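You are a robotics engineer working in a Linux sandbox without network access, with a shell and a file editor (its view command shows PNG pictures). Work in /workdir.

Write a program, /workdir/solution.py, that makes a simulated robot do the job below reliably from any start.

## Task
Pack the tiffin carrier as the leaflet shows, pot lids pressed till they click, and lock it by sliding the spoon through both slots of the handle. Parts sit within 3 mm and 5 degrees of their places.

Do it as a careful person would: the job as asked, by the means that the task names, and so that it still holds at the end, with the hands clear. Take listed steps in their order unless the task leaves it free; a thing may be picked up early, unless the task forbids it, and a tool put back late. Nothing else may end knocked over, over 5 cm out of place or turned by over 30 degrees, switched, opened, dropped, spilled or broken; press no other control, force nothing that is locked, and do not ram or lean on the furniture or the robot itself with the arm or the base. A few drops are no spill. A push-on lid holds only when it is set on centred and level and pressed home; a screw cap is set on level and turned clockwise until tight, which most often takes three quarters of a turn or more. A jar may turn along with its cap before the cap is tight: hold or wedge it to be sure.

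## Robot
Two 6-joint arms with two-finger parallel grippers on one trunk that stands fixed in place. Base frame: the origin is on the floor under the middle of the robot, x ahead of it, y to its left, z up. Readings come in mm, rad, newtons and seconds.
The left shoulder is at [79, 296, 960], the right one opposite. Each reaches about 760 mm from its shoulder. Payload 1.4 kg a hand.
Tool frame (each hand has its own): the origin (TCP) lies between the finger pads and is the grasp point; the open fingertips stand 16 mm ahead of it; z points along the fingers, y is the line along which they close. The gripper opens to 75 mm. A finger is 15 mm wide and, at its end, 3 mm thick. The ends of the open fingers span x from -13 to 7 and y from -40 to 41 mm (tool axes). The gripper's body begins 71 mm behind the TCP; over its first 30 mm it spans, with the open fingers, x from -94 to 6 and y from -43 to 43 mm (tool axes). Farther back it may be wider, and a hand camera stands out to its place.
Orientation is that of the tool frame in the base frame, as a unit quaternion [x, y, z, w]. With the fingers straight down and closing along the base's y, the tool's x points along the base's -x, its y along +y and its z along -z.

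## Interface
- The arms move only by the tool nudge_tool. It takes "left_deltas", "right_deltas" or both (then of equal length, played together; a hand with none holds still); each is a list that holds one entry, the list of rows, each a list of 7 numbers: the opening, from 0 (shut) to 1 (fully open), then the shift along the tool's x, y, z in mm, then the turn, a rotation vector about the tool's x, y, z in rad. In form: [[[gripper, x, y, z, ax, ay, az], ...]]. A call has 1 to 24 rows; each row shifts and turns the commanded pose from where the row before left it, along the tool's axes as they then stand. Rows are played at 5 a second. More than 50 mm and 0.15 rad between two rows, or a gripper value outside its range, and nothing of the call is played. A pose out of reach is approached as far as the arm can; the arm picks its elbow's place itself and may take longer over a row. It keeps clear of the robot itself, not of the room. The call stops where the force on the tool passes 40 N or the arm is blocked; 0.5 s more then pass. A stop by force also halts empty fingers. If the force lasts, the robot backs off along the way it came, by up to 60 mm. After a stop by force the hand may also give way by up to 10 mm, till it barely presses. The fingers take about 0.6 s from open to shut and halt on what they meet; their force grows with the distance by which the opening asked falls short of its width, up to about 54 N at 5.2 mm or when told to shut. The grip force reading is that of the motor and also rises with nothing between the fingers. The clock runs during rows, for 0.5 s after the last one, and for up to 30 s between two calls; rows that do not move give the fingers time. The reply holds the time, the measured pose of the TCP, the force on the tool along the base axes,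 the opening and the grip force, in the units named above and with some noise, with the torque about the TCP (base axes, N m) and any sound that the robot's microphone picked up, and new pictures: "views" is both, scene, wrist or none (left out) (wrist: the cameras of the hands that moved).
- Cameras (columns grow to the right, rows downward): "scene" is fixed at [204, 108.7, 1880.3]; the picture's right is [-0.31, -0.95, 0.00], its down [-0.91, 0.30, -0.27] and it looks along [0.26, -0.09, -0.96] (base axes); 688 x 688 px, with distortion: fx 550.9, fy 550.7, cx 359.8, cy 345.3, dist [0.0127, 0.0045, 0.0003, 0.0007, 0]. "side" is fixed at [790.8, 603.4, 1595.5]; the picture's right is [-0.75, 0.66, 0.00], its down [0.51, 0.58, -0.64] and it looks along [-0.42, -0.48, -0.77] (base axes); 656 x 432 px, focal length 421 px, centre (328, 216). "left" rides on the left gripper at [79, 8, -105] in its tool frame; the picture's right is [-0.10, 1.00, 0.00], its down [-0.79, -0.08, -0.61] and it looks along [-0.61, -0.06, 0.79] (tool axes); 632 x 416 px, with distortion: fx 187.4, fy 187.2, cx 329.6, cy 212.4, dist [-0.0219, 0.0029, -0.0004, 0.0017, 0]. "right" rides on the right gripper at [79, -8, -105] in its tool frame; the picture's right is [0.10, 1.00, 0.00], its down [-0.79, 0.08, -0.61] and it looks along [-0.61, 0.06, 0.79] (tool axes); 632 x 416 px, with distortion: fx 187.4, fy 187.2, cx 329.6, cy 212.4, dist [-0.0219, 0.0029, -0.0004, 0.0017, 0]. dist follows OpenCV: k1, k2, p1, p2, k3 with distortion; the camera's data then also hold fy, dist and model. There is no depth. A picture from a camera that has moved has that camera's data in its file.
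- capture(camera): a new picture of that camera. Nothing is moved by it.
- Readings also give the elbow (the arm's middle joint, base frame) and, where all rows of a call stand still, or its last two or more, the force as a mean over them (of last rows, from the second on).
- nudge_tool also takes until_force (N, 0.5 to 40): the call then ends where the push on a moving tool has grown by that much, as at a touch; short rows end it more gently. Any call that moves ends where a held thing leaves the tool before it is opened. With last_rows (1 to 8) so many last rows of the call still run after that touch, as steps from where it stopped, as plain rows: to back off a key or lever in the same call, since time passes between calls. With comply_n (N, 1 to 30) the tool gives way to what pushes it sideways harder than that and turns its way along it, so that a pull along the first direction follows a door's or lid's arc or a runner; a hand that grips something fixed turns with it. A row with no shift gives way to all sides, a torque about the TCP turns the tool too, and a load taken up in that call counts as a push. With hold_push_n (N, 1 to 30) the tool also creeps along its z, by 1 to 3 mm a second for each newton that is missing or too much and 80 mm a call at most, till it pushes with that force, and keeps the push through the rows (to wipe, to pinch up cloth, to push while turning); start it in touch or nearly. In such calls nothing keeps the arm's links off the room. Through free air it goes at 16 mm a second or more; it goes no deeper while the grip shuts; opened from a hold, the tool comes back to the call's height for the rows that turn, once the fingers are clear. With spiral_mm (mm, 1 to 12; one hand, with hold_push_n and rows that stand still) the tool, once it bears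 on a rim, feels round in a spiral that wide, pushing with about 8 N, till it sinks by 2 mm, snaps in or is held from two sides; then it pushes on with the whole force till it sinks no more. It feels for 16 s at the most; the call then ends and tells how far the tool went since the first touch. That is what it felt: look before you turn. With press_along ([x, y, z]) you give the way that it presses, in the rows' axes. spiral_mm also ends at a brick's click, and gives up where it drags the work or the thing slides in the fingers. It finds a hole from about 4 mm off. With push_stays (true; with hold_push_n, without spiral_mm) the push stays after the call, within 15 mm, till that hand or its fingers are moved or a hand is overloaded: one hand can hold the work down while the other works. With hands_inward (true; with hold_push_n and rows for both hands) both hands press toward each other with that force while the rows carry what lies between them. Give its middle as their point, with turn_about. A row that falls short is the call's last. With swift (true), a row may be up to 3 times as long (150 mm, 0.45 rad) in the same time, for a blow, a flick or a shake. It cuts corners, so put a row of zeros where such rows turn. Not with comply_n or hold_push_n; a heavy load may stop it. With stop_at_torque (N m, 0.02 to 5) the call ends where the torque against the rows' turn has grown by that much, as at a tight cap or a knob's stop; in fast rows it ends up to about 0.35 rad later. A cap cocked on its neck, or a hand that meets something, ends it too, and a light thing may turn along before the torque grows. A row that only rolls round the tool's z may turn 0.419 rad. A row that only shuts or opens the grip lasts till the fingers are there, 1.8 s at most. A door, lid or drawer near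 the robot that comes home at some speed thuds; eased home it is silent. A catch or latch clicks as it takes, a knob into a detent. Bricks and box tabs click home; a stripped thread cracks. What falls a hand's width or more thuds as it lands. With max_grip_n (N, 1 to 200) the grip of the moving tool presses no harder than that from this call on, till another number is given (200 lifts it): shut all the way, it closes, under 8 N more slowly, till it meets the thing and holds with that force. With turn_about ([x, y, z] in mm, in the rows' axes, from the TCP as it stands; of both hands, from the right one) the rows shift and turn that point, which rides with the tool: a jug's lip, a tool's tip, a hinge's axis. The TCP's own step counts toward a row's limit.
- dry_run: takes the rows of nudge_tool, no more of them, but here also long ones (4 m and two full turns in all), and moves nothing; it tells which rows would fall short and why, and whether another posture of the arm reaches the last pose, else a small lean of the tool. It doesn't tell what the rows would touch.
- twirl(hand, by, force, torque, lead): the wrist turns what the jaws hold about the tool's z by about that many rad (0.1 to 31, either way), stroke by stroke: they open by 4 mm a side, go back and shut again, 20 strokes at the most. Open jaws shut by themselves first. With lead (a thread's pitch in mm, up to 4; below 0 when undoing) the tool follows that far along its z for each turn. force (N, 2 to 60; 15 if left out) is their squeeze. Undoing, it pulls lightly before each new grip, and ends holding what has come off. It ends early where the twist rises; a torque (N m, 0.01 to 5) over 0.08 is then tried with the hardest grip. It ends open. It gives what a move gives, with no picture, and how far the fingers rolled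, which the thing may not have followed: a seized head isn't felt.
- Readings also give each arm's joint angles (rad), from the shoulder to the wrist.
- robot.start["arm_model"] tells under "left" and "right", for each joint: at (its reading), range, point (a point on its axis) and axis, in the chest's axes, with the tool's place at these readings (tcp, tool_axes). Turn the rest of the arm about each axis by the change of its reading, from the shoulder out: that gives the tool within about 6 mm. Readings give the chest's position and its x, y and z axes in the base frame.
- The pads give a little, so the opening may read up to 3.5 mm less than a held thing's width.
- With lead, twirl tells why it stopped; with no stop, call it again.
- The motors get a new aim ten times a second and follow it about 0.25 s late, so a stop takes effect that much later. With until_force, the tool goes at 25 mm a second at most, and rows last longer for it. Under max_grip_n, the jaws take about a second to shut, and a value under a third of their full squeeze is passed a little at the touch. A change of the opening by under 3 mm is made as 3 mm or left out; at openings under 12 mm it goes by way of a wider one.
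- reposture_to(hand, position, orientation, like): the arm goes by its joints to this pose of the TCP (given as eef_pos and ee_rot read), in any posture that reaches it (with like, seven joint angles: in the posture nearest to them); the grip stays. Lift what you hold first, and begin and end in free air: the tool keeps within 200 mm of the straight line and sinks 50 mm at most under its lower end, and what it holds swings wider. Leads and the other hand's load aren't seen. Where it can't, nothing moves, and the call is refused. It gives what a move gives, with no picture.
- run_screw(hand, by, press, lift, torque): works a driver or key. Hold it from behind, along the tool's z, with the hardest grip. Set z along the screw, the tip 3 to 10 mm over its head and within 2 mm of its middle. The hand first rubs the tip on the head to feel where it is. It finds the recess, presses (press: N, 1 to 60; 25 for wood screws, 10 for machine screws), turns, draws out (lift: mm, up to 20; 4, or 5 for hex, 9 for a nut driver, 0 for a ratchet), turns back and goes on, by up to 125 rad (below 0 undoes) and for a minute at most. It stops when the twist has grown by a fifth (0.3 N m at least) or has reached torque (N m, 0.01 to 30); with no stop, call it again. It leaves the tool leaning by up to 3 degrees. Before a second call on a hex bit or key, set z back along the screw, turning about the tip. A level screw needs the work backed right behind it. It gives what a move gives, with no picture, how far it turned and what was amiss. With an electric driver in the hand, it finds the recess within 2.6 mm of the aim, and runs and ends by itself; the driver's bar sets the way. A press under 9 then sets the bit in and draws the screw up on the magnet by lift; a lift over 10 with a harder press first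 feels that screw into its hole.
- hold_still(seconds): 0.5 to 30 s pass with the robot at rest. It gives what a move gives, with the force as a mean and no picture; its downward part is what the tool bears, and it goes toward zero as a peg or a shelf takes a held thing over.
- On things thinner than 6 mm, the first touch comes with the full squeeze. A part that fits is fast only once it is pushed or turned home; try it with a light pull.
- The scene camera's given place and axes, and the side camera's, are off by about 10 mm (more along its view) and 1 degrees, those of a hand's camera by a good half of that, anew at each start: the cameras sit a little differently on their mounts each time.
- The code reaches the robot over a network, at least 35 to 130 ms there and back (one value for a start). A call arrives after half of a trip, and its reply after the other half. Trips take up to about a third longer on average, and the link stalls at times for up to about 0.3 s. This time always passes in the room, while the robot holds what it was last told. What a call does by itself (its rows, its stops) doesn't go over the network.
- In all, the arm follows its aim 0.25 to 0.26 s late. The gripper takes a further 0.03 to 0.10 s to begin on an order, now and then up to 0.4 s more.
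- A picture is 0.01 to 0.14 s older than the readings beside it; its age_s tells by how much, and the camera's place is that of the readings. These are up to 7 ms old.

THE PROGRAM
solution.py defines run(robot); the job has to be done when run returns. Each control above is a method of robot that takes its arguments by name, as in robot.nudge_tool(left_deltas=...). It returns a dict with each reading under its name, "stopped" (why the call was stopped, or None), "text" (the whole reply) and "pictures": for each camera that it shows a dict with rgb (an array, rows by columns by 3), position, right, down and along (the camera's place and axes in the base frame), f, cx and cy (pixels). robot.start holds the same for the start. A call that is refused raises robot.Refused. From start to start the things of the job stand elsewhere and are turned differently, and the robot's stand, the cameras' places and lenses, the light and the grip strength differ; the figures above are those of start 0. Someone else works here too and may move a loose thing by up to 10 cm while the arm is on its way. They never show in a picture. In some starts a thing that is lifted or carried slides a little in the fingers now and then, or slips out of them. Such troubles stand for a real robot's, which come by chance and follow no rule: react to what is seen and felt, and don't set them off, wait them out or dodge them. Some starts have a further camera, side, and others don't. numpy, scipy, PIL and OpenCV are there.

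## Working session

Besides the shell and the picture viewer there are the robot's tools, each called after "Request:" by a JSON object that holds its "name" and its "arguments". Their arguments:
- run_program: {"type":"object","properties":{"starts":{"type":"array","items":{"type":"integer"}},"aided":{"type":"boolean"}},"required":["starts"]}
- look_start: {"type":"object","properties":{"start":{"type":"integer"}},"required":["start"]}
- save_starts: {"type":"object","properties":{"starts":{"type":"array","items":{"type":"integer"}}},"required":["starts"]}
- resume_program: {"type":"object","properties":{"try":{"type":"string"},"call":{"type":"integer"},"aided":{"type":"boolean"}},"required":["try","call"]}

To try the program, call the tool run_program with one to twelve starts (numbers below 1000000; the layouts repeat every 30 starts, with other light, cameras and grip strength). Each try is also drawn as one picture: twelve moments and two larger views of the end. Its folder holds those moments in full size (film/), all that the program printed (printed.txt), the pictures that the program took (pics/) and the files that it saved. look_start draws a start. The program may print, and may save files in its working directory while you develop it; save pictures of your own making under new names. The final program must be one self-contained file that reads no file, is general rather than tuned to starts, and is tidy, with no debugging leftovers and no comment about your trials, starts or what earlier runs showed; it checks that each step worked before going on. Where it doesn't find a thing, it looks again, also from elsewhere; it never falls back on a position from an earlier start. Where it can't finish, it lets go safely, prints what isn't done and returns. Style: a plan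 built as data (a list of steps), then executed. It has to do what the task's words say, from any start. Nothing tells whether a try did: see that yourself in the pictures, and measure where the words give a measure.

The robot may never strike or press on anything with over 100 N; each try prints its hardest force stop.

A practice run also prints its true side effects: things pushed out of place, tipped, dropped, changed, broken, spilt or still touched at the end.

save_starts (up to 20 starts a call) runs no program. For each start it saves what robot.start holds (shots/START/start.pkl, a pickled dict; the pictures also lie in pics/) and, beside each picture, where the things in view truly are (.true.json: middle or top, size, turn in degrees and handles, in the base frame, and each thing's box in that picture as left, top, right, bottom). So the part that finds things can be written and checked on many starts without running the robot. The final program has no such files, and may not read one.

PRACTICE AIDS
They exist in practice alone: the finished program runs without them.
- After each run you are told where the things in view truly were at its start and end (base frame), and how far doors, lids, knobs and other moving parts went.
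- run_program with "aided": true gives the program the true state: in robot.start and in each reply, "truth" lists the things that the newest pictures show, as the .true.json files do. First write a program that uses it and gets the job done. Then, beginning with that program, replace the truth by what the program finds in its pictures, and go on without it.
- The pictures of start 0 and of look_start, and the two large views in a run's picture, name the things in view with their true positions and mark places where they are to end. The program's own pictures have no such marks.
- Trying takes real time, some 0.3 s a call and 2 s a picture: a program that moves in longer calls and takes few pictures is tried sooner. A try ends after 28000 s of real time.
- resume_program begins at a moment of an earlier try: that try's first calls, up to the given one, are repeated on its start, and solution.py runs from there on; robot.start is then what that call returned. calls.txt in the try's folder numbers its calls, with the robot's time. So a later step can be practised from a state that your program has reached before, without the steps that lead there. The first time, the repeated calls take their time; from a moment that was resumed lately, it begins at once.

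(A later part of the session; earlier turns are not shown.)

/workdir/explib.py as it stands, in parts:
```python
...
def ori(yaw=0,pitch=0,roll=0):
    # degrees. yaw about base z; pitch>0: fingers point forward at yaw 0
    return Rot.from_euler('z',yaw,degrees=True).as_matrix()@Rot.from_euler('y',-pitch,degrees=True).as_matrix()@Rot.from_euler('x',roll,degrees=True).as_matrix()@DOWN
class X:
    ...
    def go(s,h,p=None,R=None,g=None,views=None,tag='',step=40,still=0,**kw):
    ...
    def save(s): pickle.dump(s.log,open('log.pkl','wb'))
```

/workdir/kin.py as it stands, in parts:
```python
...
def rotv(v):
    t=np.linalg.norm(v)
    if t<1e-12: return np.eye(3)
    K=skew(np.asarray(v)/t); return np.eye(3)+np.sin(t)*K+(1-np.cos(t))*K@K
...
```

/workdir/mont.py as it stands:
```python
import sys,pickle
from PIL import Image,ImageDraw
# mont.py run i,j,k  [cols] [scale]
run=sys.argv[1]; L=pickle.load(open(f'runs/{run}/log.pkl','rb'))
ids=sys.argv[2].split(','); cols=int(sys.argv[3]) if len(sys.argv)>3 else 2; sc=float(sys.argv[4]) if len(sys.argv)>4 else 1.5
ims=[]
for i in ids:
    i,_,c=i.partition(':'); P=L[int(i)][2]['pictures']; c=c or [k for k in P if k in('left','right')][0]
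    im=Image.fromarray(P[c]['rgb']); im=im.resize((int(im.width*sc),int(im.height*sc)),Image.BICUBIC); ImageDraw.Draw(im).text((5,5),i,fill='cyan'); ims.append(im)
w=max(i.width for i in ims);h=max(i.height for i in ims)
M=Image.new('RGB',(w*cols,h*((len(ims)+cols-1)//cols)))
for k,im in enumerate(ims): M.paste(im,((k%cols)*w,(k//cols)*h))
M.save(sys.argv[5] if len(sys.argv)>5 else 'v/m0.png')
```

View /workdir/v/m0.png

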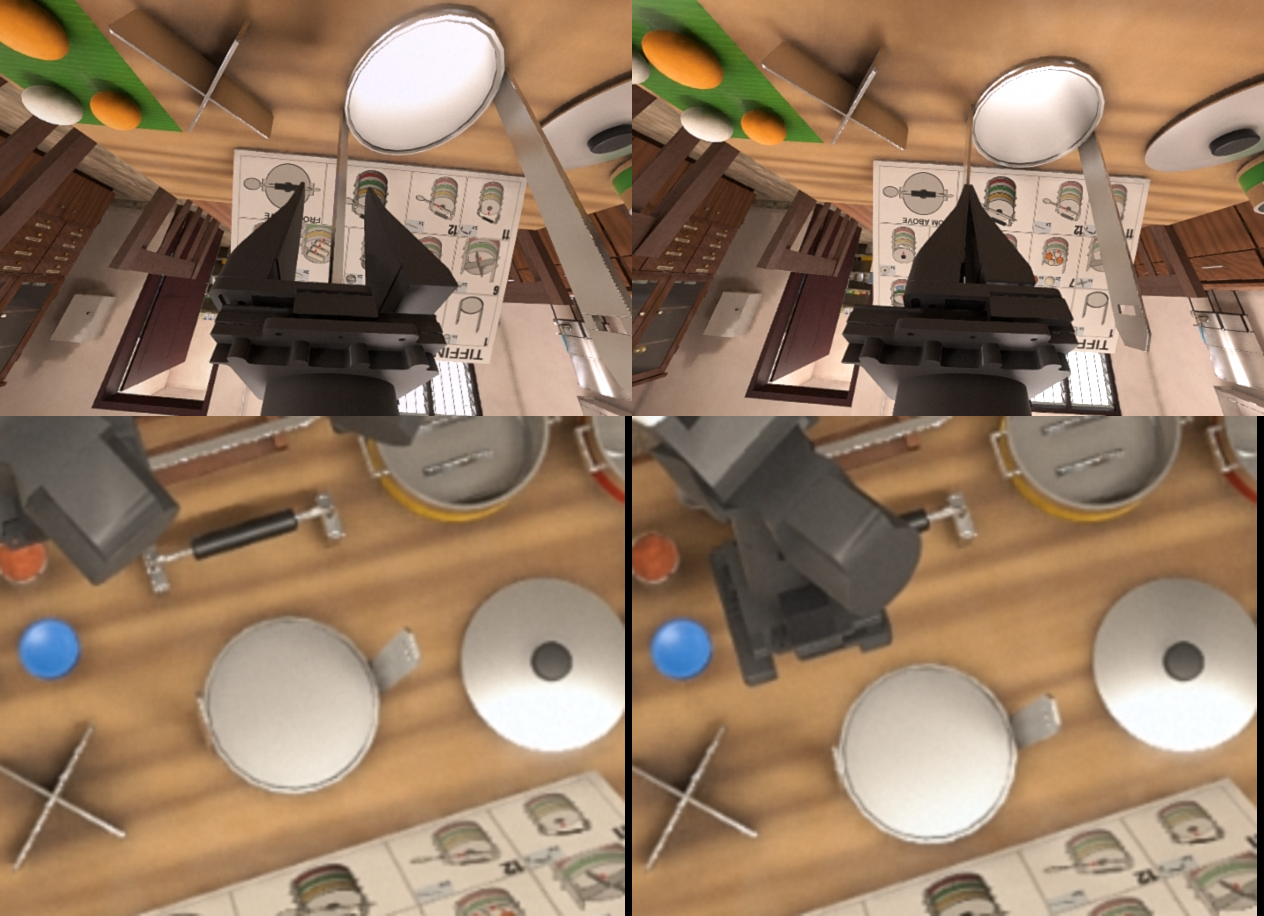

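```bash
cd /workdir; cat > e4.py <<'E'
def run(robot):
    x=X(robot); W='wrist'
    x.go('left',[300,300,1000],ori(0))
    x.go('right',[400,-121,1000],ori(0,30))
    x.go('right',[500,-121,1000],ori(0,30),g=0.4,views=W)
    x.go('right',[500,-121,945],ori(0,30),views=W)
    x.go('right',g=0,views=W)
    x.go('right',[500,-121,965],views=W,step=5,still=3)
    x.go('right',[520,-180,965],ori(35,30),views='both',step=10)
    x.go('right',[520,-180,945],step=5)
    x.go('right',g=0.4,views=W)
    x.go('right',[500,-190,1020],ori(35,30))
    x.go('right',[350,-300,950],ori(0,0),g=1,views='both')
    for g in (0.8,0.6,0.4,0.2,0):
        x.go('right',g=g,views=W,still=2)
    x.go('left',[350,300,900],ori(0),views=W)
    for g in (0.8,0.6,0.4,0.2,0):
        x.go('left',g=g,views=W,still=2)
    x.save()
E
cat kin.py explib.py e4.py > solution.py
```

```text
(no output)
```

Request:
{"name": "run_program", "arguments": {"starts": [2], "aided": true}}

```text
start 2: the program ran to its end; ended at 33 s after 22 calls; force stops 0; side effects: tc frame was pushed out of place; picture: runs/007_start2/film.png
truly, at the start (base frame, mm): red tin middle [370.0, 295.0, 787.0], turned -90.0 degrees; chutney pot middle [320.0, -215.0, 776.0], turned 0.0 degrees; chutney pot middle [320.0, -285.0, 776.0], turned -90.0 degrees; chutney pot middle [320.0, -355.0, 776.0], turned -90.0 degrees; pitha roll middle [293.0, -440.0, 769.0], turned -90.0 degrees; cross divider middle [500.0, -240.0, 777.0], turned 0.0 degrees; orange laddoo middle [470.0, -367.0, 777.0], turned 0.0 degrees; white coconut laddoo middle [470.0, -437.0, 777.0], turned 0.0 degrees; green tin middle [530.0, 295.0, 787.0], turned -90.0 degrees; orange laddoo middle [540.0, -367.0, 777.0], turned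 0.0 degrees; pitha roll middle [345.0, -440.0, 769.0], turned -90.0 degrees; pitha roll middle [397.0, -440.0, 769.0], turned -90.0 degrees; white coconut laddoo middle [540.0, -437.0, 777.0], turned 0.0 degrees; carrier lid middle [514.0, 147.0, 771.0], turned 2.0 degrees; carrier handle middle [360.0, -50.0, 798.0], turned -90.0 degrees; locking spoon middle [275.0, -72.0, 775.0], turned -90.0 degrees
truly, at the end (base frame, mm): red tin middle [370.0, 295.0, 787.0], turned -90.0 degrees; chutney pot middle [320.0, -215.0, 776.0], turned 0.0 degrees; chutney pot middle [320.0, -285.0, 776.0], turned -90.0 degrees; chutney pot middle [320.0, -355.0, 776.0], turned -90.0 degrees; pitha roll middle [293.0, -440.0, 769.0], turned -90.0 degrees; cross divider middle [500.0, -247.0, 777.0], turned 7.0 degrees; orange laddoo middle [470.0, -367.0, 777.0], turned 0.0 degrees; white coconut laddoo middle [470.0, -437.0, 777.0], turned 0.0 degrees; green tin middle [530.0, 295.0, 787.0], turned -90.0 degrees; orange laddoo middle [540.0, -367.0, 777.0], turned 0.0 degrees; pitha roll middle [345.0, -440.0, 769.0], turned -90.0 degrees; pitha roll middle [397.0, -440.0, 769.0], turned -90.0 degrees; white coconut laddoo middle [540.0, -437.0, 777.0], turned 0.0 degrees; carrier lid middle [514.0, 147.0, 771.0], turned 2.0 degrees; carrier handle middle [360.0, -50.0, 798.0], turned -90.0 degrees; locking spoon middle [275.0, -72.0, 775.0], turned -90.0 degrees
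1  left t 2.0 cmd [ 300  300 1000] err [-1.5  1.4 -1.8] rot [0.1 0.  0. ] F [-0.8, -0.2, -0.3] gap 75.0 0.1  
2  right t 3.7 cmd [ 400 -121 1000] err [0.4 0.6 1.2] rot [ 0.4  0.2 -0. ] F [-1.9, -1.3, -0.9] gap 75.0 0.1  
3  right t 4.9 cmd [ 500 -121 1000] err [-1.  -1.   2.7] rot [ 0.1 -0.3 -0.2] F [-3.3, -1.7, -1.6] gap 30.4 0.1  
4  right t 6.0 cmd [ 500 -121  945] err [ 1.4 -1.6  2.8] rot [-0.1 -0.2 -0.3] F [0.7, 0.1, 1.4] gap 30.4 0.1  
5  right t 7.1 cmd [ 500. -121.  945.] err [ 1.4 -0.9  2.4] rot [ 0.2 -0.3 -0.2] F [0.5, 0.0, 1.0] gap 2.6 52.3  
6  right t 9.1 cmd [ 500 -121  965] err [-3.9 -2.5 -4.2] rot [-0.7  0.9 -0.2] F [-1.6, 0.6, -4.5] gap 2.6 51.9  
7  right t 11.2 cmd [ 520 -180  965] err [-0.5 -1.7 -2. ] rot [-0.9  0.3 -0.2] F [-2.0, -0.8, -4.1] gap 2.6 51.9  
8  right t 12.7 cmd [ 520 -180  945] err [ 0.7 -1.3  2.2] rot [-0.5 -0.3 -0.1] F [2.1, -0.7, 7.2] gap 2.6 51.6  
9  right t 13.8 cmd [ 520. -180.  945.] err [-0.7 -1.   0.1] rot [-0.2  0.   0. ] F [1.1, -0.1, 0.1] gap 29.7 0.1  
10  right t 15.0 cmd [ 500 -190 1020] err [-1.1 -0.4 -2.7] rot [ 0.1  0.1 -0.3] F [0.2, 0.5, 0.9] gap 29.7 0.1  
11  right t 17.1 cmd [ 350 -300  950] err [ 2.5  0.9 -2.7] rot [0.  0.  0.3] F [4.2, 0.3, -0.5] gap 75.0 0.1  
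12  right t 18.6 cmd [ 350. -300.  950.] err [ 2.2  0.4 -2.9] rot [0.1 0.1 0. ] F [0.6, 0.1, 0.8] gap 60.1 0.0  
13  right t 19.8 cmd [ 350. -300.  950.] err [ 2.2  0.5 -3. ] rot [0.1 0.1 0. ] F [-0.2, 0.6, -0.3] gap 45.1 0.1  
14  right t 21.2 cmd [ 350. -300.  950.] err [ 2.2  0.7 -3. ] rot [0.1 0.1 0.1] F [-0.1, -1.0, 0.2] gap 29.9 0.0  
15  right t 22.7 cmd [ 350. -300.  950.] err [ 2.2  0.8 -3. ] rot [0.1 0.1 0.1] F [0.2, -0.3, 0.0] gap 15.0 0.1  
16  right t 24.2 cmd [ 350. -300.  950.] err [ 2.2  0.9 -3. ] rot [0.1 0.1 0.1] F [-0.3, 0.7, -0.5] gap 0.0 40.5  
17  left t 25.5 cmd [350 300 900] err [-0.1  1.5  0. ] rot [ 0.1 -0.1  0. ] F [-0.1, -1.0, 1.4] gap 75.0 0.1  
18  left t 26.9 cmd [350. 300. 900.] err [-0.2  1.3 -0.5] rot [0.2 0.  0. ] F [-0.7, -0.3, 0.1] gap 60.1 0.1  
19  left t 28.4 cmd [350. 300. 900.] err [-0.3  1.2 -0.5] rot [ 0.2  0.  -0.1] F [0.0, -0.1, -0.5] gap 45.1 0.1  
20  left t 29.9 cmd [350. 300. 900.] err [-0.3  1.1 -0.5] rot [ 0.2  0.  -0.1] F [0.3, -0.7, 0.3] gap 29.9 0.1  
21  left t 31.4 cmd [350. 300. 900.] err [-0.3  1.  -0.5] rot [ 0.2  0.  -0.1] F [-0.5, -0.1, -0.3] gap 15.0 0.0  
22  left t 32.9 cmd [350. 300. 900.] err [-0.2  1.  -0.5] rot [ 0.2  0.  -0.1] F [-0.1, 0.6, 0.2] gap 0.0 40.3
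```

```bash
cd /workdir; python3 - <<'E'
import pickle
from PIL import Image
L=pickle.load(open('runs/007_start2/log.pkl','rb'))
M=Image.new('RGB',(1264,416+500))
M.paste(Image.fromarray(L[4][2]['pictures']['right']['rgb']),(0,0))
M.paste(Image.fromarray(L[7][2]['pictures']['right']['rgb']),(632,0))
M.paste(Image.fromarray(L[0][2]['pictures']['scene']['rgb']).crop((280,310,530,510)).resize((625,500)),(0,416))
M.paste(Image.fromarray(L[11][2]['pictures']['scene']['rgb']).crop((280,310,530,510)).resize((625,500)),(632,416))
M.save('v/m0.png')
E
```

```text
(no output)
```

View /workdir/v/m0.png

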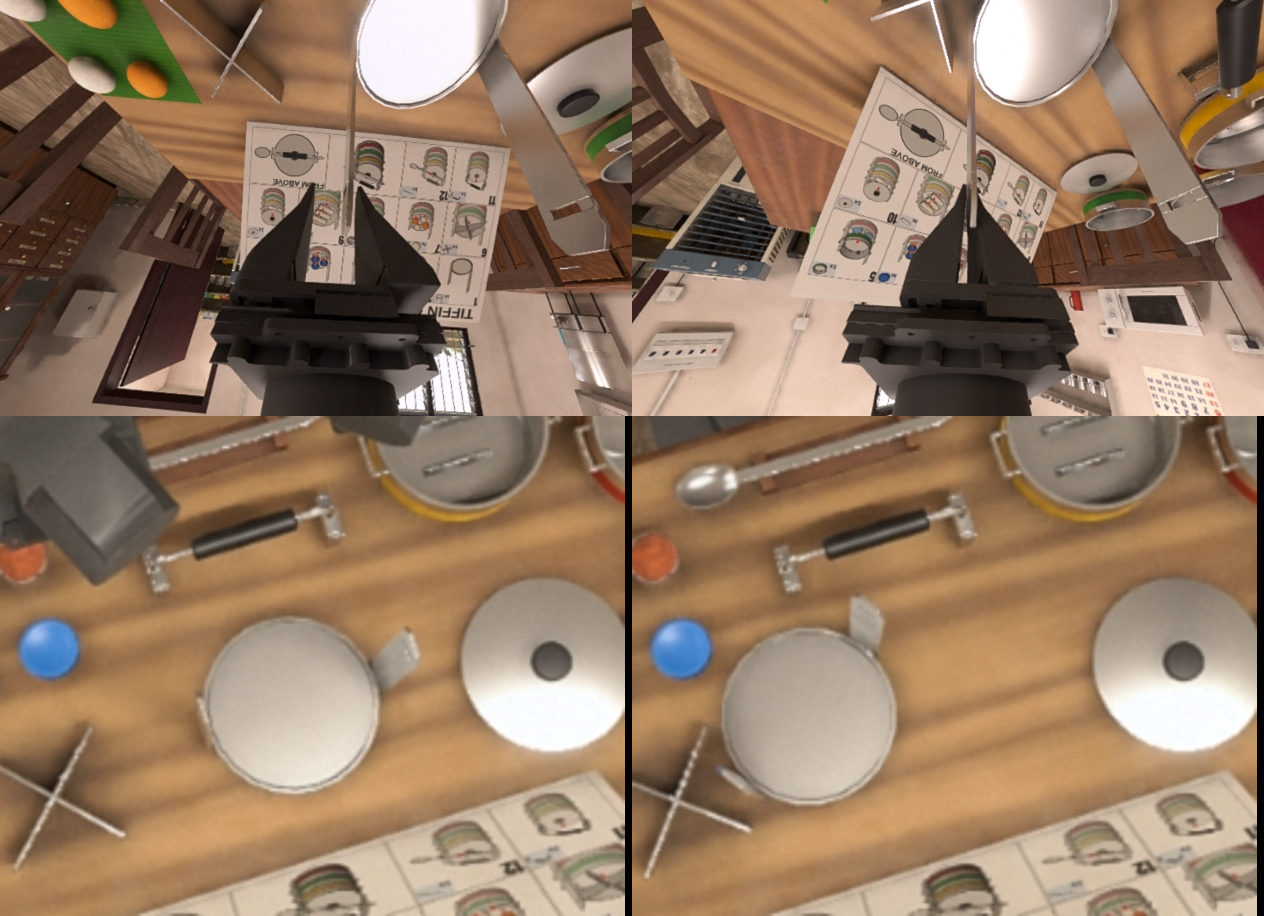

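```bash
cd /workdir
cat > fit0.py <<'E'
import numpy as np, cv2
from scipy.spatial.transform import Rotation as Rot
from kin import rotv
def pose(t=(0,0,0),R=None,yaw=0.):
    T=np.eye(4); T[:3,:3]=rotv([0,0,np.radians(yaw)]) if R is None else R; T[:3,3]=t; return T
def ap(T,P): return np.asarray(P,float)@T[:3,:3].T+T[:3,3]
def expd(d): return pose(d[:3],rotv(d[3:]))
def logd(T): return np.r_[T[:3,3],Rot.from_matrix(T[:3,:3]).as_rotvec()]
inv=np.linalg.inv
def campose(p):
    R=np.array([p['right'],p['down'],p['along']],float).T; U,_,V=np.linalg.svd(R); return pose(p['position'],U@V)
def proj(p,X):
    z=np.maximum(X[...,2],1e-3); x=X[...,0]/z; y=X[...,1]/z
    k1,k2,p1,p2,k3=p.get('dist',np.zeros(5)); r=np.minimum(x*x+y*y,6.); s=1+r*(k1+r*(k2+r*k3))
    return np.stack([p['f']*(x*s+2*p1*x*y+p2*(r+2*x*x))+p['cx']-.5,p.get('fy',p['f'])*(y*s+p1*(r+2*y*y)+2*p2*x*y)+p['cy']-.5],-1)
def rays(p,uv):
    K=np.array([[p['f'],0,p['cx']-.5],[0,p.get('fy',p['f']),p['cy']-.5],[0,0,1]])
    u=cv2.undistortPointsIter(np.array(uv,float).reshape(-1,1,2),K,np.array(p.get('dist',np.zeros(5)),float),None,None,(3,30,1e-6)).reshape(-1,2)
    return np.c_[u,np.ones(len(u))]
def circ(r,z,n=48,c=(0,0)):
    a=np.arange(n)*2*np.pi/n; return np.c_[c[0]+r*np.cos(a),c[1]+r*np.sin(a),np.full(n,z)]
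def sph():
    g=np.random.default_rng(0).normal(size=(3000,3)); return g/np.linalg.norm(g,axis=1)[:,None]
HULL={'chutney pot':np.r_[circ(20,0),circ(20,35)],'orange laddoo':sph()*[19,19,17.7]+[0,0,17.7],'white coconut laddoo':sph()*[19,19,17.7]+[0,0,17.7]}
def boxfit(p,truth):
    from scipy.optimize import least_squares
    T0=campose(p); H,W=p['rgb'].shape[:2]
    def res(d):
        Ti=inv(T0@expd(d)); out=[]
        for t in truth:
            if t['name'] not in HULL: continue
            b=t['box']
            uv=proj(p,ap(Ti,HULL[t['name']]+[t['centre'][0],t['centre'][1],759]))
            out+=list(np.r_[uv.min(0),uv.max(0)]-b)
        return np.array(out)
    r=least_squares(res,np.zeros(6),loss='soft_l1',x_scale=[1,1,1,.005,.005,.005])
    return T0@expd(r.x),r
E
python3 - <<'E'
from fit0 import *
import pickle,json
np.set_printoptions(precision=1,suppress=True,linewidth=160)
for s in (0,1,2):
  st=pickle.load(open(f'shots/{s}/start.pkl','rb'))
  for c in('scene','right','left'):
    tr=json.load(open(f'shots/{s}/pics/000_{c}.true.json'))['things']
    T,r=boxfit(st['pictures'][c],tr); print(s,c,r.x[:3],np.degrees(r.x[3:]),np.abs(r.fun).mean().round(2),r.fun[:8])
L=pickle.load(open('runs/005_start2/log.pkl','rb'))
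print(L[15][2]['truth'][1])
E
```

```text
0 scene [ -9.6 -30.1   0.4] [-0.8  0.7  0.9] 0.25 [-0.3  0.1  0.1  0.4  0.3 -0.1 -0.5  0.3]Traceback (most recent call last):
  File "<stdin>", line 8, in <module>
  File "/workdir/fit0.py", line 36, in boxfit
    r=least_squares(res,np.zeros(6),loss='soft_l1',x_scale=[1,1,1,.005,.005,.005])
    return func(*args, **kwargs)
    vector_fun = VectorFunction(
        fun_wrapped,
    ...<6 lines>...
        workers=workers
    )
    self._update_fun()
    ~~~~~~~~~~~~~~~~^^
    self.f = self.fun_wrapped(xp_copy(self.x))
             ~~~~~~~~~~~~~~~~^^^^^^^^^^^^^^^^^
    return np.atleast_1d(self.fun(x))
                         ~~~~~~~~^^^
    return self.f(x, *self.args, **self.kwargs)
           ~~~~~~^^^^^^^^^^^^^^^^^^^^^^^^^^^^^^
  File "/workdir/fit0.py", line 32, in res
    b=t['box']
      ~^^^^^^^
KeyError: 'box'
```

```bash
cd /workdir; python3 - <<'E'
import re
s=open('fit0.py').read()
s=s.replace("if t['name'] not in HULL: continue","if t['name'] not in HULL or 'box' not in t: continue")
s=s.replace("return np.array(out)","return np.r_[out,d[:3]/30,d[3:]/0.2]")
open('fit0.py','w').write(s)
E
python3 - <<'E'
from fit0 import *
import pickle,json
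np.set_printoptions(precision=1,suppress=True,linewidth=160)
for s in (0,1,2):
  st=pickle.load(open(f'shots/{s}/start.pkl','rb'))
  for c in('scene','right','left'):
    tr=json.load(open(f'shots/{s}/pics/000_{c}.true.json'))['things']
    T,r=boxfit(st['pictures'][c],tr); print(s,c,r.x[:3],np.degrees(r.x[3:]),len(r.fun)-6,np.abs(r.fun).mean().round(2),r.fun[:8])
L=pickle.load(open('runs/005_start2/log.pkl','rb'))
for t in L[15][2]['truth'][:4]: print(t)
E
```

```text
0 scene [ -2.4 -14.8   2.6] [-0.1  0.3  0.9] 28 0.23 [-0.4 -0.1 -0.   0.5  0.3 -0.3 -0.4  0.4]
0 right [-6.6  4.7 -3.3] [ 1.8  2.2 -2.1] 20 0.23 [-0.2 -0.1  0.1  0.4 -0.3 -0.5 -0.   0.4]
0 left [-6.  -1.4 16.1] [ 0.2  1.8 -0.4] 28 0.39 [-1.1 -0.4  0.5  0.  -0.2 -0.1  0.7  0. ]
1 scene [  5.7 -13.8   7.9] [ 0.3  0.2 -0.6] 28 0.24 [-0.3 -0.3  0.2  0.1 -0.4  0.3  0.  -0.2]
1 right [-4.2  8.5  0.2] [ 2.6 -0.9  1.8] 28 0.61 [-0.7 -0.7  0.4  0.4 -5.5 -0.3 -0.3  3.9]
1 left [ -0.2 -11.5 -14.8] [-4.1 -1.8 -2.1] 28 0.42 [-0.5 -0.7 -0.1  0.1 -0.8  0.   1.2  0.4]
2 scene [ -8.6 -14.1 -11.2] [-1.4 -0.6 -0.1] 28 0.37 [-0.4 -2.6 -0.4  0.8  0.1 -0.   0.3  0.2]
2 right [-5.8 10.1  2.9] [ 1.9 -2.2 -0.2] 24 0.28 [-0.1 -0.6 -0.   0.4 -0.1  0.2  0.2  0.2]
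2 left [16.7  8.6  7.1] [1.1 1.  3. ] 28 0.42 [-1.  -0.5  0.4 -0.2  0.2 -0.2  0.4  0.7]
{'name': 'red tin', 'centre': [370.0, 295.0, 787.0], 'size': [152.0, 132.0, 56.0], 'yaw': -90.0, 'tilt': 0, 'foot_top_z': [759.0, 815.0]}
{'name': 'chutney pot', 'centre': [320.0, -215.0, 776.0], 'size': [40.0, 40.0, 35.0], 'yaw': 0.0, 'tilt': 0, 'foot_top_z': [759.0, 794.0]}
{'name': 'chutney pot', 'centre': [320.0, -285.0, 776.0], 'size': [40.0, 40.0, 35.0], 'yaw': -90.0, 'tilt': 0, 'foot_top_z': [759.0, 794.0]}
{'name': 'chutney pot', 'centre': [320.0, -355.0, 776.0], 'size': [40.0, 40.0, 35.0], 'yaw': -90.0, 'tilt': 0, 'foot_top_z': [759.0, 794.0]}
```

```bash
cd /workdir; cat > geo.py <<'E'
import cv2
import numpy as np
from scipy.spatial.transform import Rotation

# ---------------------------------------------------------------- geometry

X, Y, Z = np.eye(3)


def skew(a):
    return np.array([[0, -a[2], a[1]], [a[2], 0, -a[0]], [-a[1], a[0], 0.0]])


def rotation(vector):
    """The rotation matrix of a rotation vector."""
    angle = np.linalg.norm(vector)
    if angle < 1e-12:
        return np.eye(3)
    k = skew(np.asarray(vector, float) / angle)
    return np.eye(3) + np.sin(angle) * k + (1 - np.cos(angle)) * k @ k


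def rotation_vector(matrix):
    return Rotation.from_matrix(matrix).as_rotvec()


def pose(place=(0, 0, 0), axes=None):
    result = np.eye(4)
    result[:3, 3] = place
    if axes is not None:
        result[:3, :3] = axes
    return result


def turn(axis, degrees):
    return pose(axes=rotation(axis * np.radians(degrees)))


def shift(x=0.0, y=0.0, z=0.0):
    return pose((x, y, z))


def inverse(frame):
    return pose(-frame[:3, :3].T @ frame[:3, 3], frame[:3, :3].T)


def carry(frame, points):
    """Points given in a frame, expressed in that frame's parent."""
    return np.asarray(points, float) @ frame[:3, :3].T + frame[:3, 3]


def from_vector(six):
    return pose(six[:3], rotation(six[3:]))


def to_vector(frame):
    return np.r_[frame[:3, 3], rotation_vector(frame[:3, :3])]


def unit(vectors):
    vectors = np.asarray(vectors, float)
    return vectors / np.maximum(np.linalg.norm(vectors, axis=-1, keepdims=True), 1e-12)


def yaw_of(frame):
    return np.degrees(np.arctan2(frame[1, 0] - frame[0, 1], frame[0, 0] + frame[1, 1]))


def tilt_of(frame):
    return np.degrees(np.arccos(np.clip(frame[2, 2], -1, 1)))


def adjoint(frame):
    """Maps a small motion in the frame's own axes to a twist about the world's origin."""
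    result = np.zeros((6, 6))
    result[:3, :3] = result[3:, 3:] = frame[:3, :3]
    result[:3, 3:] = skew(frame[:3, 3]) @ frame[:3, :3]
    return result


# ---------------------------------------------------------------- shapes

class Shape:
    """The edges of a thing that show in pictures, and the solids that it fills."""

    SPACING = 3.0

    def __init__(self):
        self.points = np.zeros((0, 3))
        self.spans = np.zeros((0, 3))
        self.rods = []
        self.balls = []
        self.solids = []

    def path(self, corners, closed=False, spacing=None):
        corners = np.asarray(corners, float)
        if closed:
            corners = np.r_[corners, corners[:1]]
        for a, b in zip(corners[:-1], corners[1:]):
            count = max(1, round(np.linalg.norm(b - a) / (spacing or self.SPACING)))
            self.points = np.r_[self.points, a + np.outer((np.arange(count) + 0.5) / count, b - a)]
            self.spans = np.r_[self.spans, np.tile((b - a) / count, (count, 1))]

    def circle(self, radius, frame, stretch=1.0, arc=(0, 360)):
        sweep = np.radians(arc[1] - arc[0])
        count = max(16, round(sweep * radius / self.SPACING))
        angle = np.radians(arc[0]) + (np.arange(count) + 0.5) * sweep / count
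        cos, sin, scale = np.cos(angle), np.sin(angle), [radius * stretch, radius, 0]
        self.points = np.r_[self.points, carry(frame, np.c_[cos, sin, cos] * scale)]
        self.spans = np.r_[self.spans, np.c_[-sin, cos, cos] * scale * sweep / count @ frame[:3, :3].T]

    def rectangle(self, frame, half_x, half_y, spacing=None):
        corners = np.array([[-1, -1, 0], [1, -1, 0], [1, 1, 0], [-1, 1, 0]]) * [half_x, half_y, 0]
        self.path(carry(frame, corners), closed=True, spacing=spacing)

    def rod(self, a, b, radius):
        self.rods.append((np.array(a, float), np.array(b, float), radius))

    def box(self, frame, half):
        self.solids.append((frame, False, np.array(half, float), 0.0))

    def tube(self, frame, inner, outer, half_height, rounding=0.0):
        self.solids.append((frame, True, np.array([inner, outer, half_height], float), rounding))

    def outline(self, eye):
        """Edge points and the stretch of edge that each stands for, as seen from a place."""
        points, spans = [self.points], [self.spans]
        for a, b, radius in self.rods:
            axis = unit(b - a)
            out = eye - a - axis * ((eye - a) @ axis)
            if np.linalg.norm(out) < 1.05 * radius:
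                continue
            cos = radius / np.linalg.norm(out)
            count = max(1, round(np.linalg.norm(b - a) / self.SPACING))
            middle = a + np.outer((np.arange(count) + 0.5) / count, b - a)
            for sin in np.sqrt(1 - cos ** 2) * np.array([-1, 1]):
                points.append(middle + radius * (cos * unit(out) + sin * np.cross(axis, unit(out))))
                spans.append(np.tile((b - a) / count, (count, 1)))
        for centre, radii in self.balls:
            out = (eye - centre) / radii
            cos = min(0.9, 1 / np.linalg.norm(out))
            u = unit(np.cross(out, [0.31, 0.83, 0.02]))
            v = np.cross(unit(out), u)
            angle = np.arange(36)[:, None] * np.pi / 18
            sin = np.sqrt(1 - cos ** 2)
            points.append(centre + radii * (cos * unit(out) + sin * (np.cos(angle) * u + np.sin(angle) * v)))
            spans.append(radii * sin * np.pi / 18 * (np.cos(angle) * v - np.sin(angle) * u))
        return np.concatenate(points), np.concatenate(spans)


def hidden_by(solids, eye, points):
    """Which of the points lie behind one of the solids (all in one frame), seen from the eye."""
    hidden = np.zeros(len(points), bool)
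    sight = points - eye
    length = np.linalg.norm(sight, axis=1)
    for frame, is_tube, size, rounding in solids:
        to_solid = frame[:3, 3] - eye
        reach = np.linalg.norm(size[1:] if is_tube else size) + rounding
        along = sight @ to_solid / length
        near = np.flatnonzero((to_solid @ to_solid - along ** 2 < reach ** 2) & (along < length + reach) & ~hidden)
        if not len(near):
            continue
        start, way = -to_solid @ frame[:3, :3], sight[near] @ frame[:3, :3]
        way = np.where(np.abs(way) < 1e-9, 1e-9, way)
        half = np.maximum(size + 0.68 * rounding - 0.25, 0.05)
        ends = (np.stack([-half, half])[:, None] - start) / way
        enter, leave = ends.min(0), ends.max(0)
        if is_tube:
            def crossing(radius):
                a, b = (way[:, :2] ** 2).sum(1), way[:, :2] @ start[:2]
                root = np.sqrt(np.maximum(b * b - a * (start[:2] @ start[:2] - radius ** 2), 0))
                return (-b - root) / a, (-b + root) / a
            first, last = crossing(half[1])
            enter = np.maximum(np.maximum(enter[:, 2], first), 0)
            leave = np.minimum(np.minimum(leave[:, 2], last), 1)
            first, last = crossing(size[0] + 0.25 if size[0] > 0 else 0)
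            hidden[near] = (enter < leave) & ~((enter >= first) & (leave <= last))
        else:
            hidden[near] = np.maximum(enter.max(1), 0) < np.minimum(leave.min(1), 1)
    return hidden


# ---------------------------------------------------------------- pictures

class Picture:
    """One camera's picture, its lens, and the place at which the robot reads it."""

    def __init__(self, data):
        self.rgb = np.asarray(data["rgb"])[..., :3]
        self.height, self.width = self.rgb.shape[:2]
        self.focal = np.array([data["f"], data.get("fy", data["f"])], float)
        self.centre = np.array([data["cx"], data["cy"]], float) - 0.5
        self.dist = np.array(data.get("dist", np.zeros(5)), float)
        u, _, v = np.linalg.svd(np.array([data["right"], data["down"], data["along"]], float).T)
        self.read_pose = pose(data["position"], u @ v)
        self.tone = cv2.GaussianBlur(np.sqrt((self.rgb.astype(np.float32) + 12) * 160), (0, 0), 0.6)

    def project(self, points):
        """Pixels of points given in the camera's axes."""
        depth = np.maximum(points[..., 2], 1e-3)
        x, y = points[..., 0] / depth, points[..., 1] / depth
        k1, k2, p1, p2, k3 = self.dist
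        r = np.minimum(x * x + y * y, 6.0)
        scale = 1 + r * (k1 + r * (k2 + r * k3))
        return np.stack([x * scale + 2 * p1 * x * y + p2 * (r + 2 * x * x),
                         y * scale + 2 * p2 * x * y + p1 * (r + 2 * y * y)], -1) * self.focal + self.centre

    def shows(self, points, margin=3):
        pixels = self.project(points)
        return ((points[..., 2] > 15) & (pixels.min(-1) > margin)
                & (pixels[..., 0] < self.width - 1 - margin) & (pixels[..., 1] < self.height - 1 - margin))

    def sample(self, image, pixels):
        flat = pixels.reshape(-1, 2).astype(np.float32)
        padded = np.resize(flat, (-(-len(flat) // 256), 256, 2))
        values = cv2.remap(image, padded, None, cv2.INTER_LINEAR, borderMode=cv2.BORDER_REPLICATE)
        return values.reshape((-1,) + image.shape[2:])[:len(flat)].reshape(pixels.shape[:-1] + image.shape[2:])

    def edges_across(self, pixels, normals, reach):
        """Offsets of the edges that cross each normal within reach, and how clear each is (0 to 1)."""
        steps = np.arange(-reach - 1.0, reach + 1.01, 0.5)
        along = normals[:, ::-1] * [1, -1]
        grid = (pixels[:, None, None] + steps[None, :, None, None] * normals[:, None, None]
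                + np.array([-1.7, 0, 1.7])[None, None, :, None] * along[:, None, None])
        tone = self.sample(self.tone, grid)
        slope = tone[:, 2:] - tone[:, :-2]
        mean = (slope[:, :, 0] + slope[:, :, 1] + slope[:, :, 2]) / 3
        change = slope[:, :, 0] - slope[:, :, 2]
        size = np.sqrt(np.einsum("nsc,nsc->ns", mean, mean))
        clear = np.maximum(size - 0.4 * np.sqrt(np.einsum("nsc,nsc->ns", change, change)), 0)[:, 1:-1]
        before, at, after = size[:, :-2], size[:, 1:-1], size[:, 2:]
        peak = (at > before) & (at >= after)
        offsets = steps[2:-2] + peak * 0.25 * (after - before) / np.maximum(2 * at - before - after, 1e-6)
        return offsets, peak * clear ** 2 / (clear ** 2 + 5.0 ** 2) * (0.5 + 0.5 * clear / (clear + 15))
E
cat > dev.py <<'E'
from geo import *
import pickle
np.set_printoptions(precision=2,suppress=True,linewidth=170)
def world_solids(items):
    return [(T@f,k,s,r) for sh,T in items for f,k,s,r in sh.solids]
def gmask(pic):
    # crude gripper mask
    m=np.zeros((pic.height,pic.width),np.uint8)
    g=cv2.GaussianBlur(pic.rgb,(0,0),1).astype(int)
    dark=(g.max(2)<95)&(g.max(2)-g.min(2)<22)
    P=np.array([[255,170],[425,170],[570,330],[570,416],[140,416],[140,290]],np.int32); cv2.fillPoly(m,[P],1)
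    m=(m&dark).astype(np.uint8); m[275:,180:500]=1
    return cv2.dilate(cv2.morphologyEx(m,cv2.MORPH_OPEN,np.ones((3,3))),np.ones((7,7)))>0
def visible(pic,C,items,mask=None):
    S=world_solids(items); out=[]
    for sh,T in items:
        P,D=sh.outline(carry(inverse(T),C[:3,3])); P=carry(T,P); D=D@T[:3,:3].T
        c=carry(inverse(C),P); ok=pic.shows(c)
        if mask is not None:
            uv=np.round(pic.project(c)).astype(int); ok&=~mask[np.clip(uv[:,1],0,pic.height-1),np.clip(uv[:,0],0,pic.width-1)]
        ok[ok]=~hidden_by(S,C[:3,3],P[ok]); out.append((P[ok],D[ok],ok))
    return out
def lin(pic,C,P,D):
    Ci=inverse(C); c=carry(Ci,P); uv=pic.project(c); t=(pic.project(c+0.01*D@C[:3,:3])-uv)*100
    ln=np.linalg.norm(t,axis=1); n=unit(t[:,::-1]*[1,-1]); nf=n*pic.focal
    a=np.c_[nf/c[:,2:],-(nf*c[:,:2]).sum(1)/c[:,2]**2]@C[:3,:3].T
    return uv,n,np.c_[a,np.cross(P,a)],np.minimum(ln/3,1)
def soft(off,w,sig):
    k=w*np.exp(-0.5*(off/sig)**2); s=k.sum(1); return (k*off).sum(1)/np.maximum(s,1e-9),s/(s+0.15)*np.minimum(s,1)
def fitcam(pic,C,items,mask=None,coarse=True,sigs=(4,4,3,3,2,2,1.5,1.5,1,1,.7,.7,.7),prior=(15,.07)):
    C0=C.copy(); V=visible(pic,C,items,mask); P=np.concatenate([v[0] for v in V]); D=np.concatenate([v[1] for v in V])
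    if coarse:
        uv,n,J,w=lin(pic,C,P,D); R=34; off,st=pic.edges_across(uv,n,R); J=-J@adjoint(C)
        from scipy.ndimage import gaussian_filter1d,maximum_filter1d
        g=np.random.default_rng(0); mu=np.zeros((1,6)); sd=np.array([7,7,7,.04,.04,.04])
        for sg,N in((3,6000),(2.2,3000),(1.5,3000),(1.2,2000),(1,2000)):
            sc=gaussian_filter1d(maximum_filter1d(st,3,axis=1),sg*2,axis=1); sc-=sc.mean(1,keepdims=True); sc*=w[:,None]
            d=mu[g.integers(len(mu),size=N)]+g.normal(size=(N,6))*sd
            k=slice(None,None,max(1,len(J)//700))
            ix=np.clip(np.round((d@J[k].T+R)*2).astype(int),0,sc.shape[1]-1)
            s=sc[k][np.arange(ix.shape[1]),ix].sum(1); mu=d[np.argsort(-s)[:20]]; sd=sd*0.45
        C=C@from_vector(mu[0])
    for i,sg in enumerate(sigs):
        if i in(0,6): V=visible(pic,C,items,mask); P=np.concatenate([v[0] for v in V]); D=np.concatenate([v[1] for v in V])
        uv,n,J,w=lin(pic,C,P,D); off,st=pic.edges_across(uv,n,int(2.5*sg+1)); J=-J@adjoint(C); d=np.zeros(6)
        L=np.diag(np.repeat(1/np.array(prior)**2,3)); e=to_vector(inverse(C0)@C)
        for _ in range(4):
            r,k=soft(off-(J@d)[:,None],st,sg); k=k*w*0.2
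            d=d+np.linalg.solve(J.T@(J*k[:,None])+L,J.T@(k*r)-L@(e+d))
        C=C@from_vector(d)
    return C,k.sum()/(w.sum()*0.2),np.sqrt((k*r*r).sum()/k.sum())
def draw(pic,C,items,s=3,box=None,mask=None):
    x0,y0,x1,y1=box or (0,0,pic.width,pic.height)
    im=cv2.resize(np.ascontiguousarray(pic.rgb[y0:y1,x0:x1]),None,fx=s,fy=s,interpolation=cv2.INTER_CUBIC)
    for P,D,_ in visible(pic,C,items,mask):
        for u in (pic.project(carry(inverse(C),P))-[x0,y0]+.5)*s-.5:
            cv2.circle(im,(int(u[0]*16),int(u[1]*16)),12 if s<5 else 20,(0,255,0),-1,cv2.LINE_AA,4)
    return im
def save(im,n='v/m0.png'): cv2.imwrite(n,im[...,::-1])
def grid(ims,cols):
    h=max(i.shape[0] for i in ims);w=max(i.shape[1] for i in ims); M=np.zeros((h*-(-len(ims)//cols),w*cols,3),np.uint8)
    for k,i in enumerate(ims): M[k//cols*h:k//cols*h+i.shape[0],k%cols*w:k%cols*w+i.shape[1]]=i
    return M
def ortho(pic,C,O,U,V,ru,rv,s=6):
    u,v=np.meshgrid(np.arange(ru[0],ru[1],1/s),np.arange(rv[1],rv[0],-1/s))
    P=np.array(O,float)+u[...,None]*U+v[...,None]*V
    im=cv2.remap(pic.rgb,pic.project(carry(inverse(C),P)).astype(np.float32),None,cv2.INTER_CUBIC)
    st=10 if s>=3 else 50
    for a in range(-(-ru[0]//st)*st,ru[1],st):
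        x=int(round((a-ru[0])*s)); cv2.putText(im,str(a),(x+2,10),0,.35,(0,255,255))
        for b in range(-(-rv[0]//st)*st,rv[1],st):
            y=int(round((rv[1]-b)*s)); cv2.drawMarker(im,(x,y),(0,255,0),cv2.MARKER_CROSS,4)
            if a==-(-ru[0]//st)*st: cv2.putText(im,str(b),(0,y-2),0,.35,(0,255,255))
    return im
E
cat > m1.py <<'E'
from dev import *
def tin():
    s=Shape(); s.circle(66,shift(z=56)); s.circle(63,shift(z=56)); s.tube(shift(z=28),63,66,28); return s
def pot():
    s=Shape(); s.circle(20,shift(z=35)); s.circle(18.5,shift(z=35)); s.tube(shift(z=17.5),0,20,17.5); return s
def lad():
    s=Shape(); s.balls.append((np.array([0,0,17.7]),np.array([19,19,17.7]))); s.tube(shift(z=17.7),0,0,0,18); return s
def roll():
    s=Shape(); s.rod([0,-28,10],[0,28,10],10.2); return s
def lid():
    s=Shape(); s.circle(66,shift(z=6)); return s
def div():
    s=Shape()
    for a in(45,-45): s.rectangle(shift(z=36)@turn(Z,a),60,1.2); s.box(shift(z=18)@turn(Z,a),[60,1.2,18])
    return s
M={'red tin':tin(),'green tin':tin(),'chutney pot':pot(),'orange laddoo':lad(),'white coconut laddoo':lad(),'pitha roll':roll(),'cross divider':div()}
L=pickle.load(open('runs/005_start2/log.pkl','rb'))
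items=[(M[t['name']],shift(*t['centre'][:2],759)) for t in L[0][2]['truth'] if t['name'] in M]
if __name__=='__main__':
  ims=[]
  for i,c in[(0,'scene'),(0,'left'),(0,'right'),(15,'right'),(20,'right'),(21,'left'),(26,'left')]:
    pic=Picture(L[i][2]['pictures'][c]); m=gmask(pic) if c!='scene' else None
    C,q,e=fitcam(pic,pic.read_pose,items,m); d=to_vector(inverse(pic.read_pose)@C)
    print(i,c,d[:3],np.degrees(d[3:]),round(q,2),round(e,2))
    if i>0: ims.append(draw(pic,C,items,1.5,mask=m))
  save(grid(ims,2))
E
time python3 m1.py
```

```text
0 scene [ -5.5   -1.66 -13.06] [-0.87 -0.65  0.02] 0.45 0.3
0 left [13.5  14.02  6.06] [1.51 1.32 3.18] 0.41 0.37
0 right [-1.63 14.22  6.38] [ 2.55 -2.66 -0.57] 0.46 0.34
15 right [-5.61  9.94  3.28] [ 1.23 -1.13  0.38] 0.42 0.4
20 right [-1.86 11.75  6.79] [ 2.6  -2.29 -0.16] 0.49 0.34
21 left [23.66  1.66  2.57] [-1.05 -3.56  0.68] 0.29 0.46
26 left [18.55 11.09  4.73] [ 2.08 -0.    2.25] 0.45 0.35
real	0m2.379s
user	0m3.675s
sys	0m0.374s
```

View /workdir/v/m0.png

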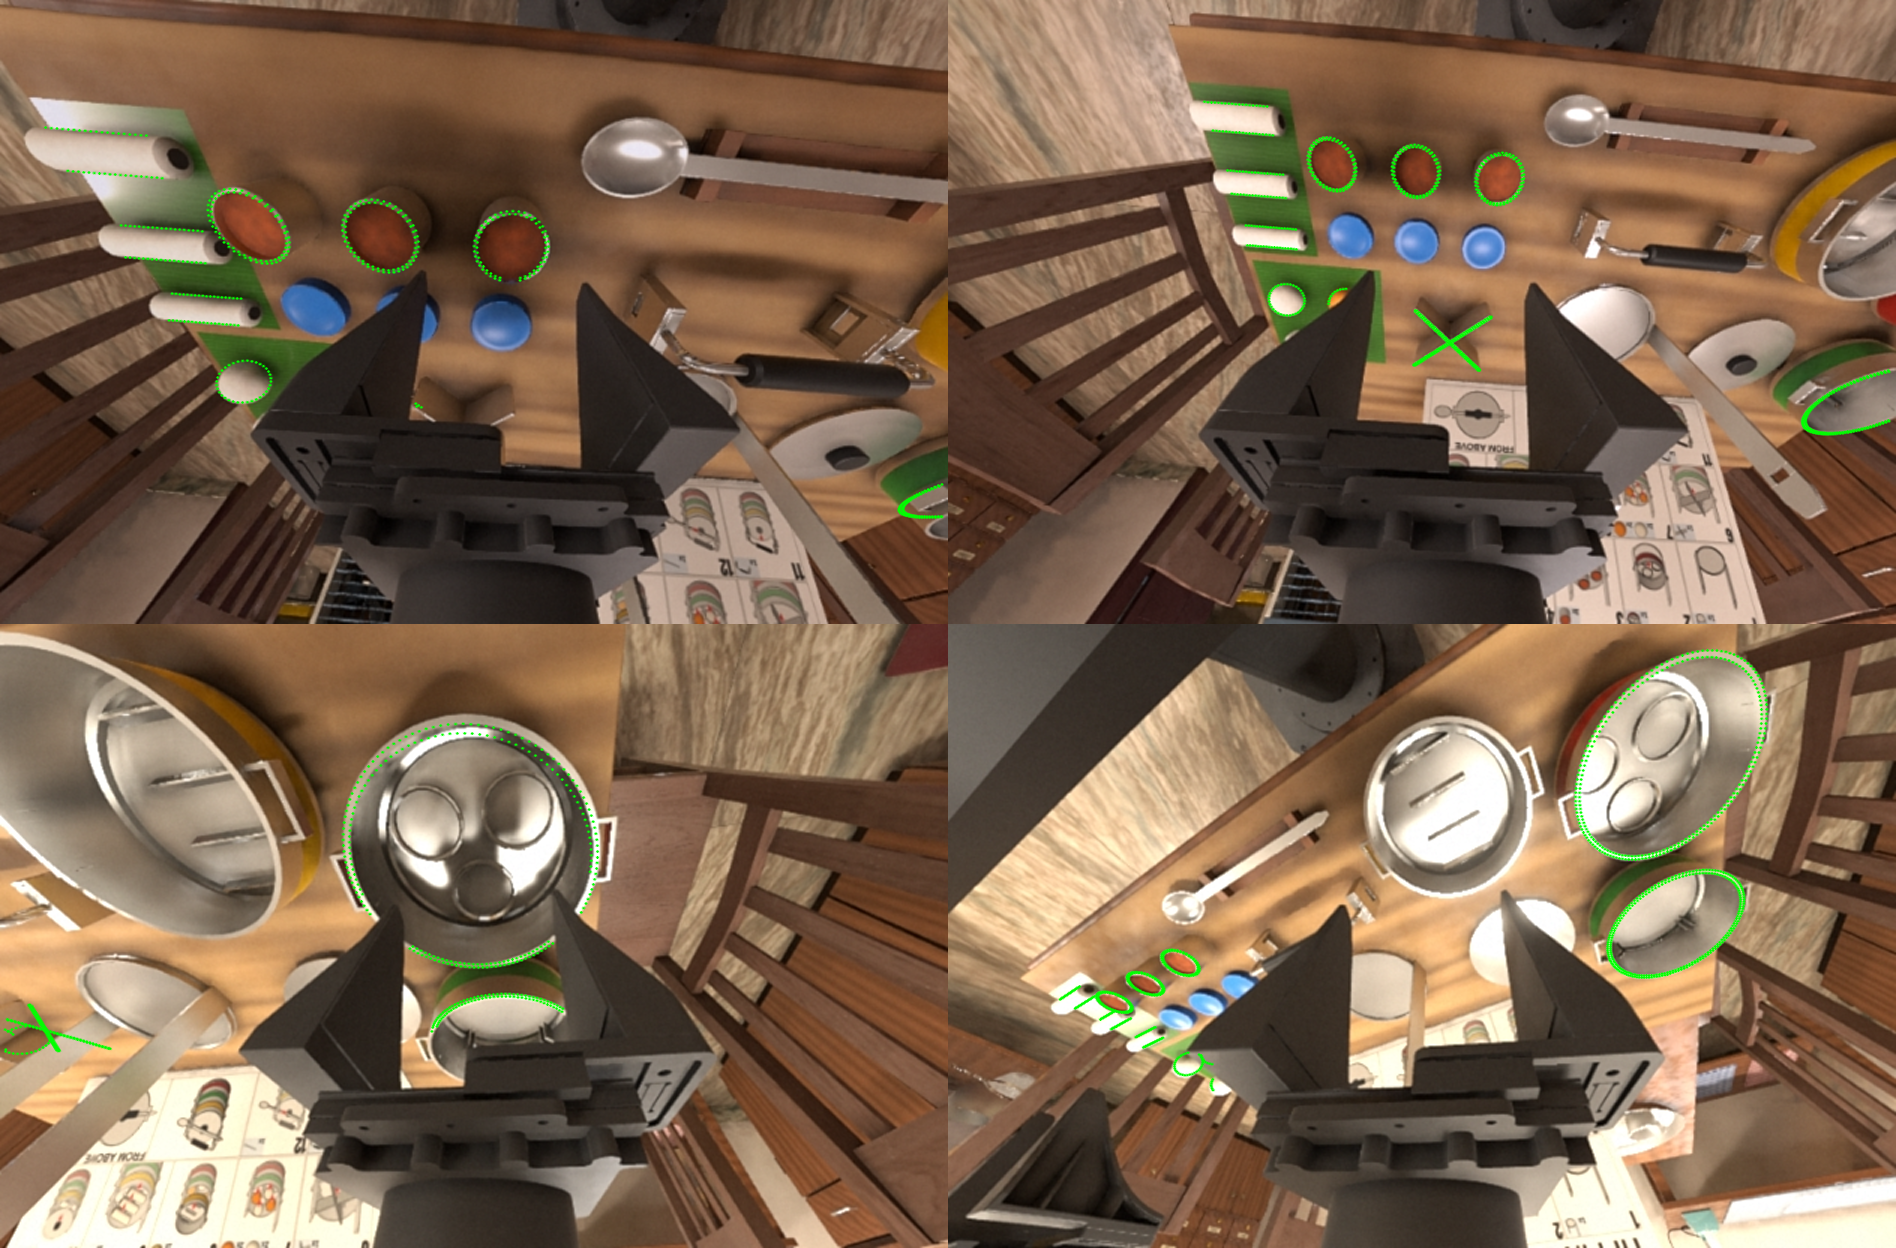

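```bash
cd /workdir; cat > m2.py <<'E'
from m1 import *
def cam(i,c):
    pic=Picture(L[i][2]['pictures'][c]); m=gmask(pic) if c!='scene' else None
    return pic,fitcam(pic,pic.read_pose,items,m)[0]
pic,C=cam(0,'scene')
a=ortho(pic,C,[360,-50,759],X,Y,(-200,420),(-460,470),1.2)
pic,C=cam(20,'right')
b=ortho(pic,C,[360,-50,777],X,Y,(-110,-60),(-150,100),4.4)
c=ortho(pic,C,[360,-50,767],X,Y,(-10,70),(-340,-130),4.4)
save(np.hstack([a[:1100],b[:1100],np.pad(c,((0,1100-c.shape[0]),(0,0),(0,0)))]))
E
python3 m2.py
```

```text
(no output)
```

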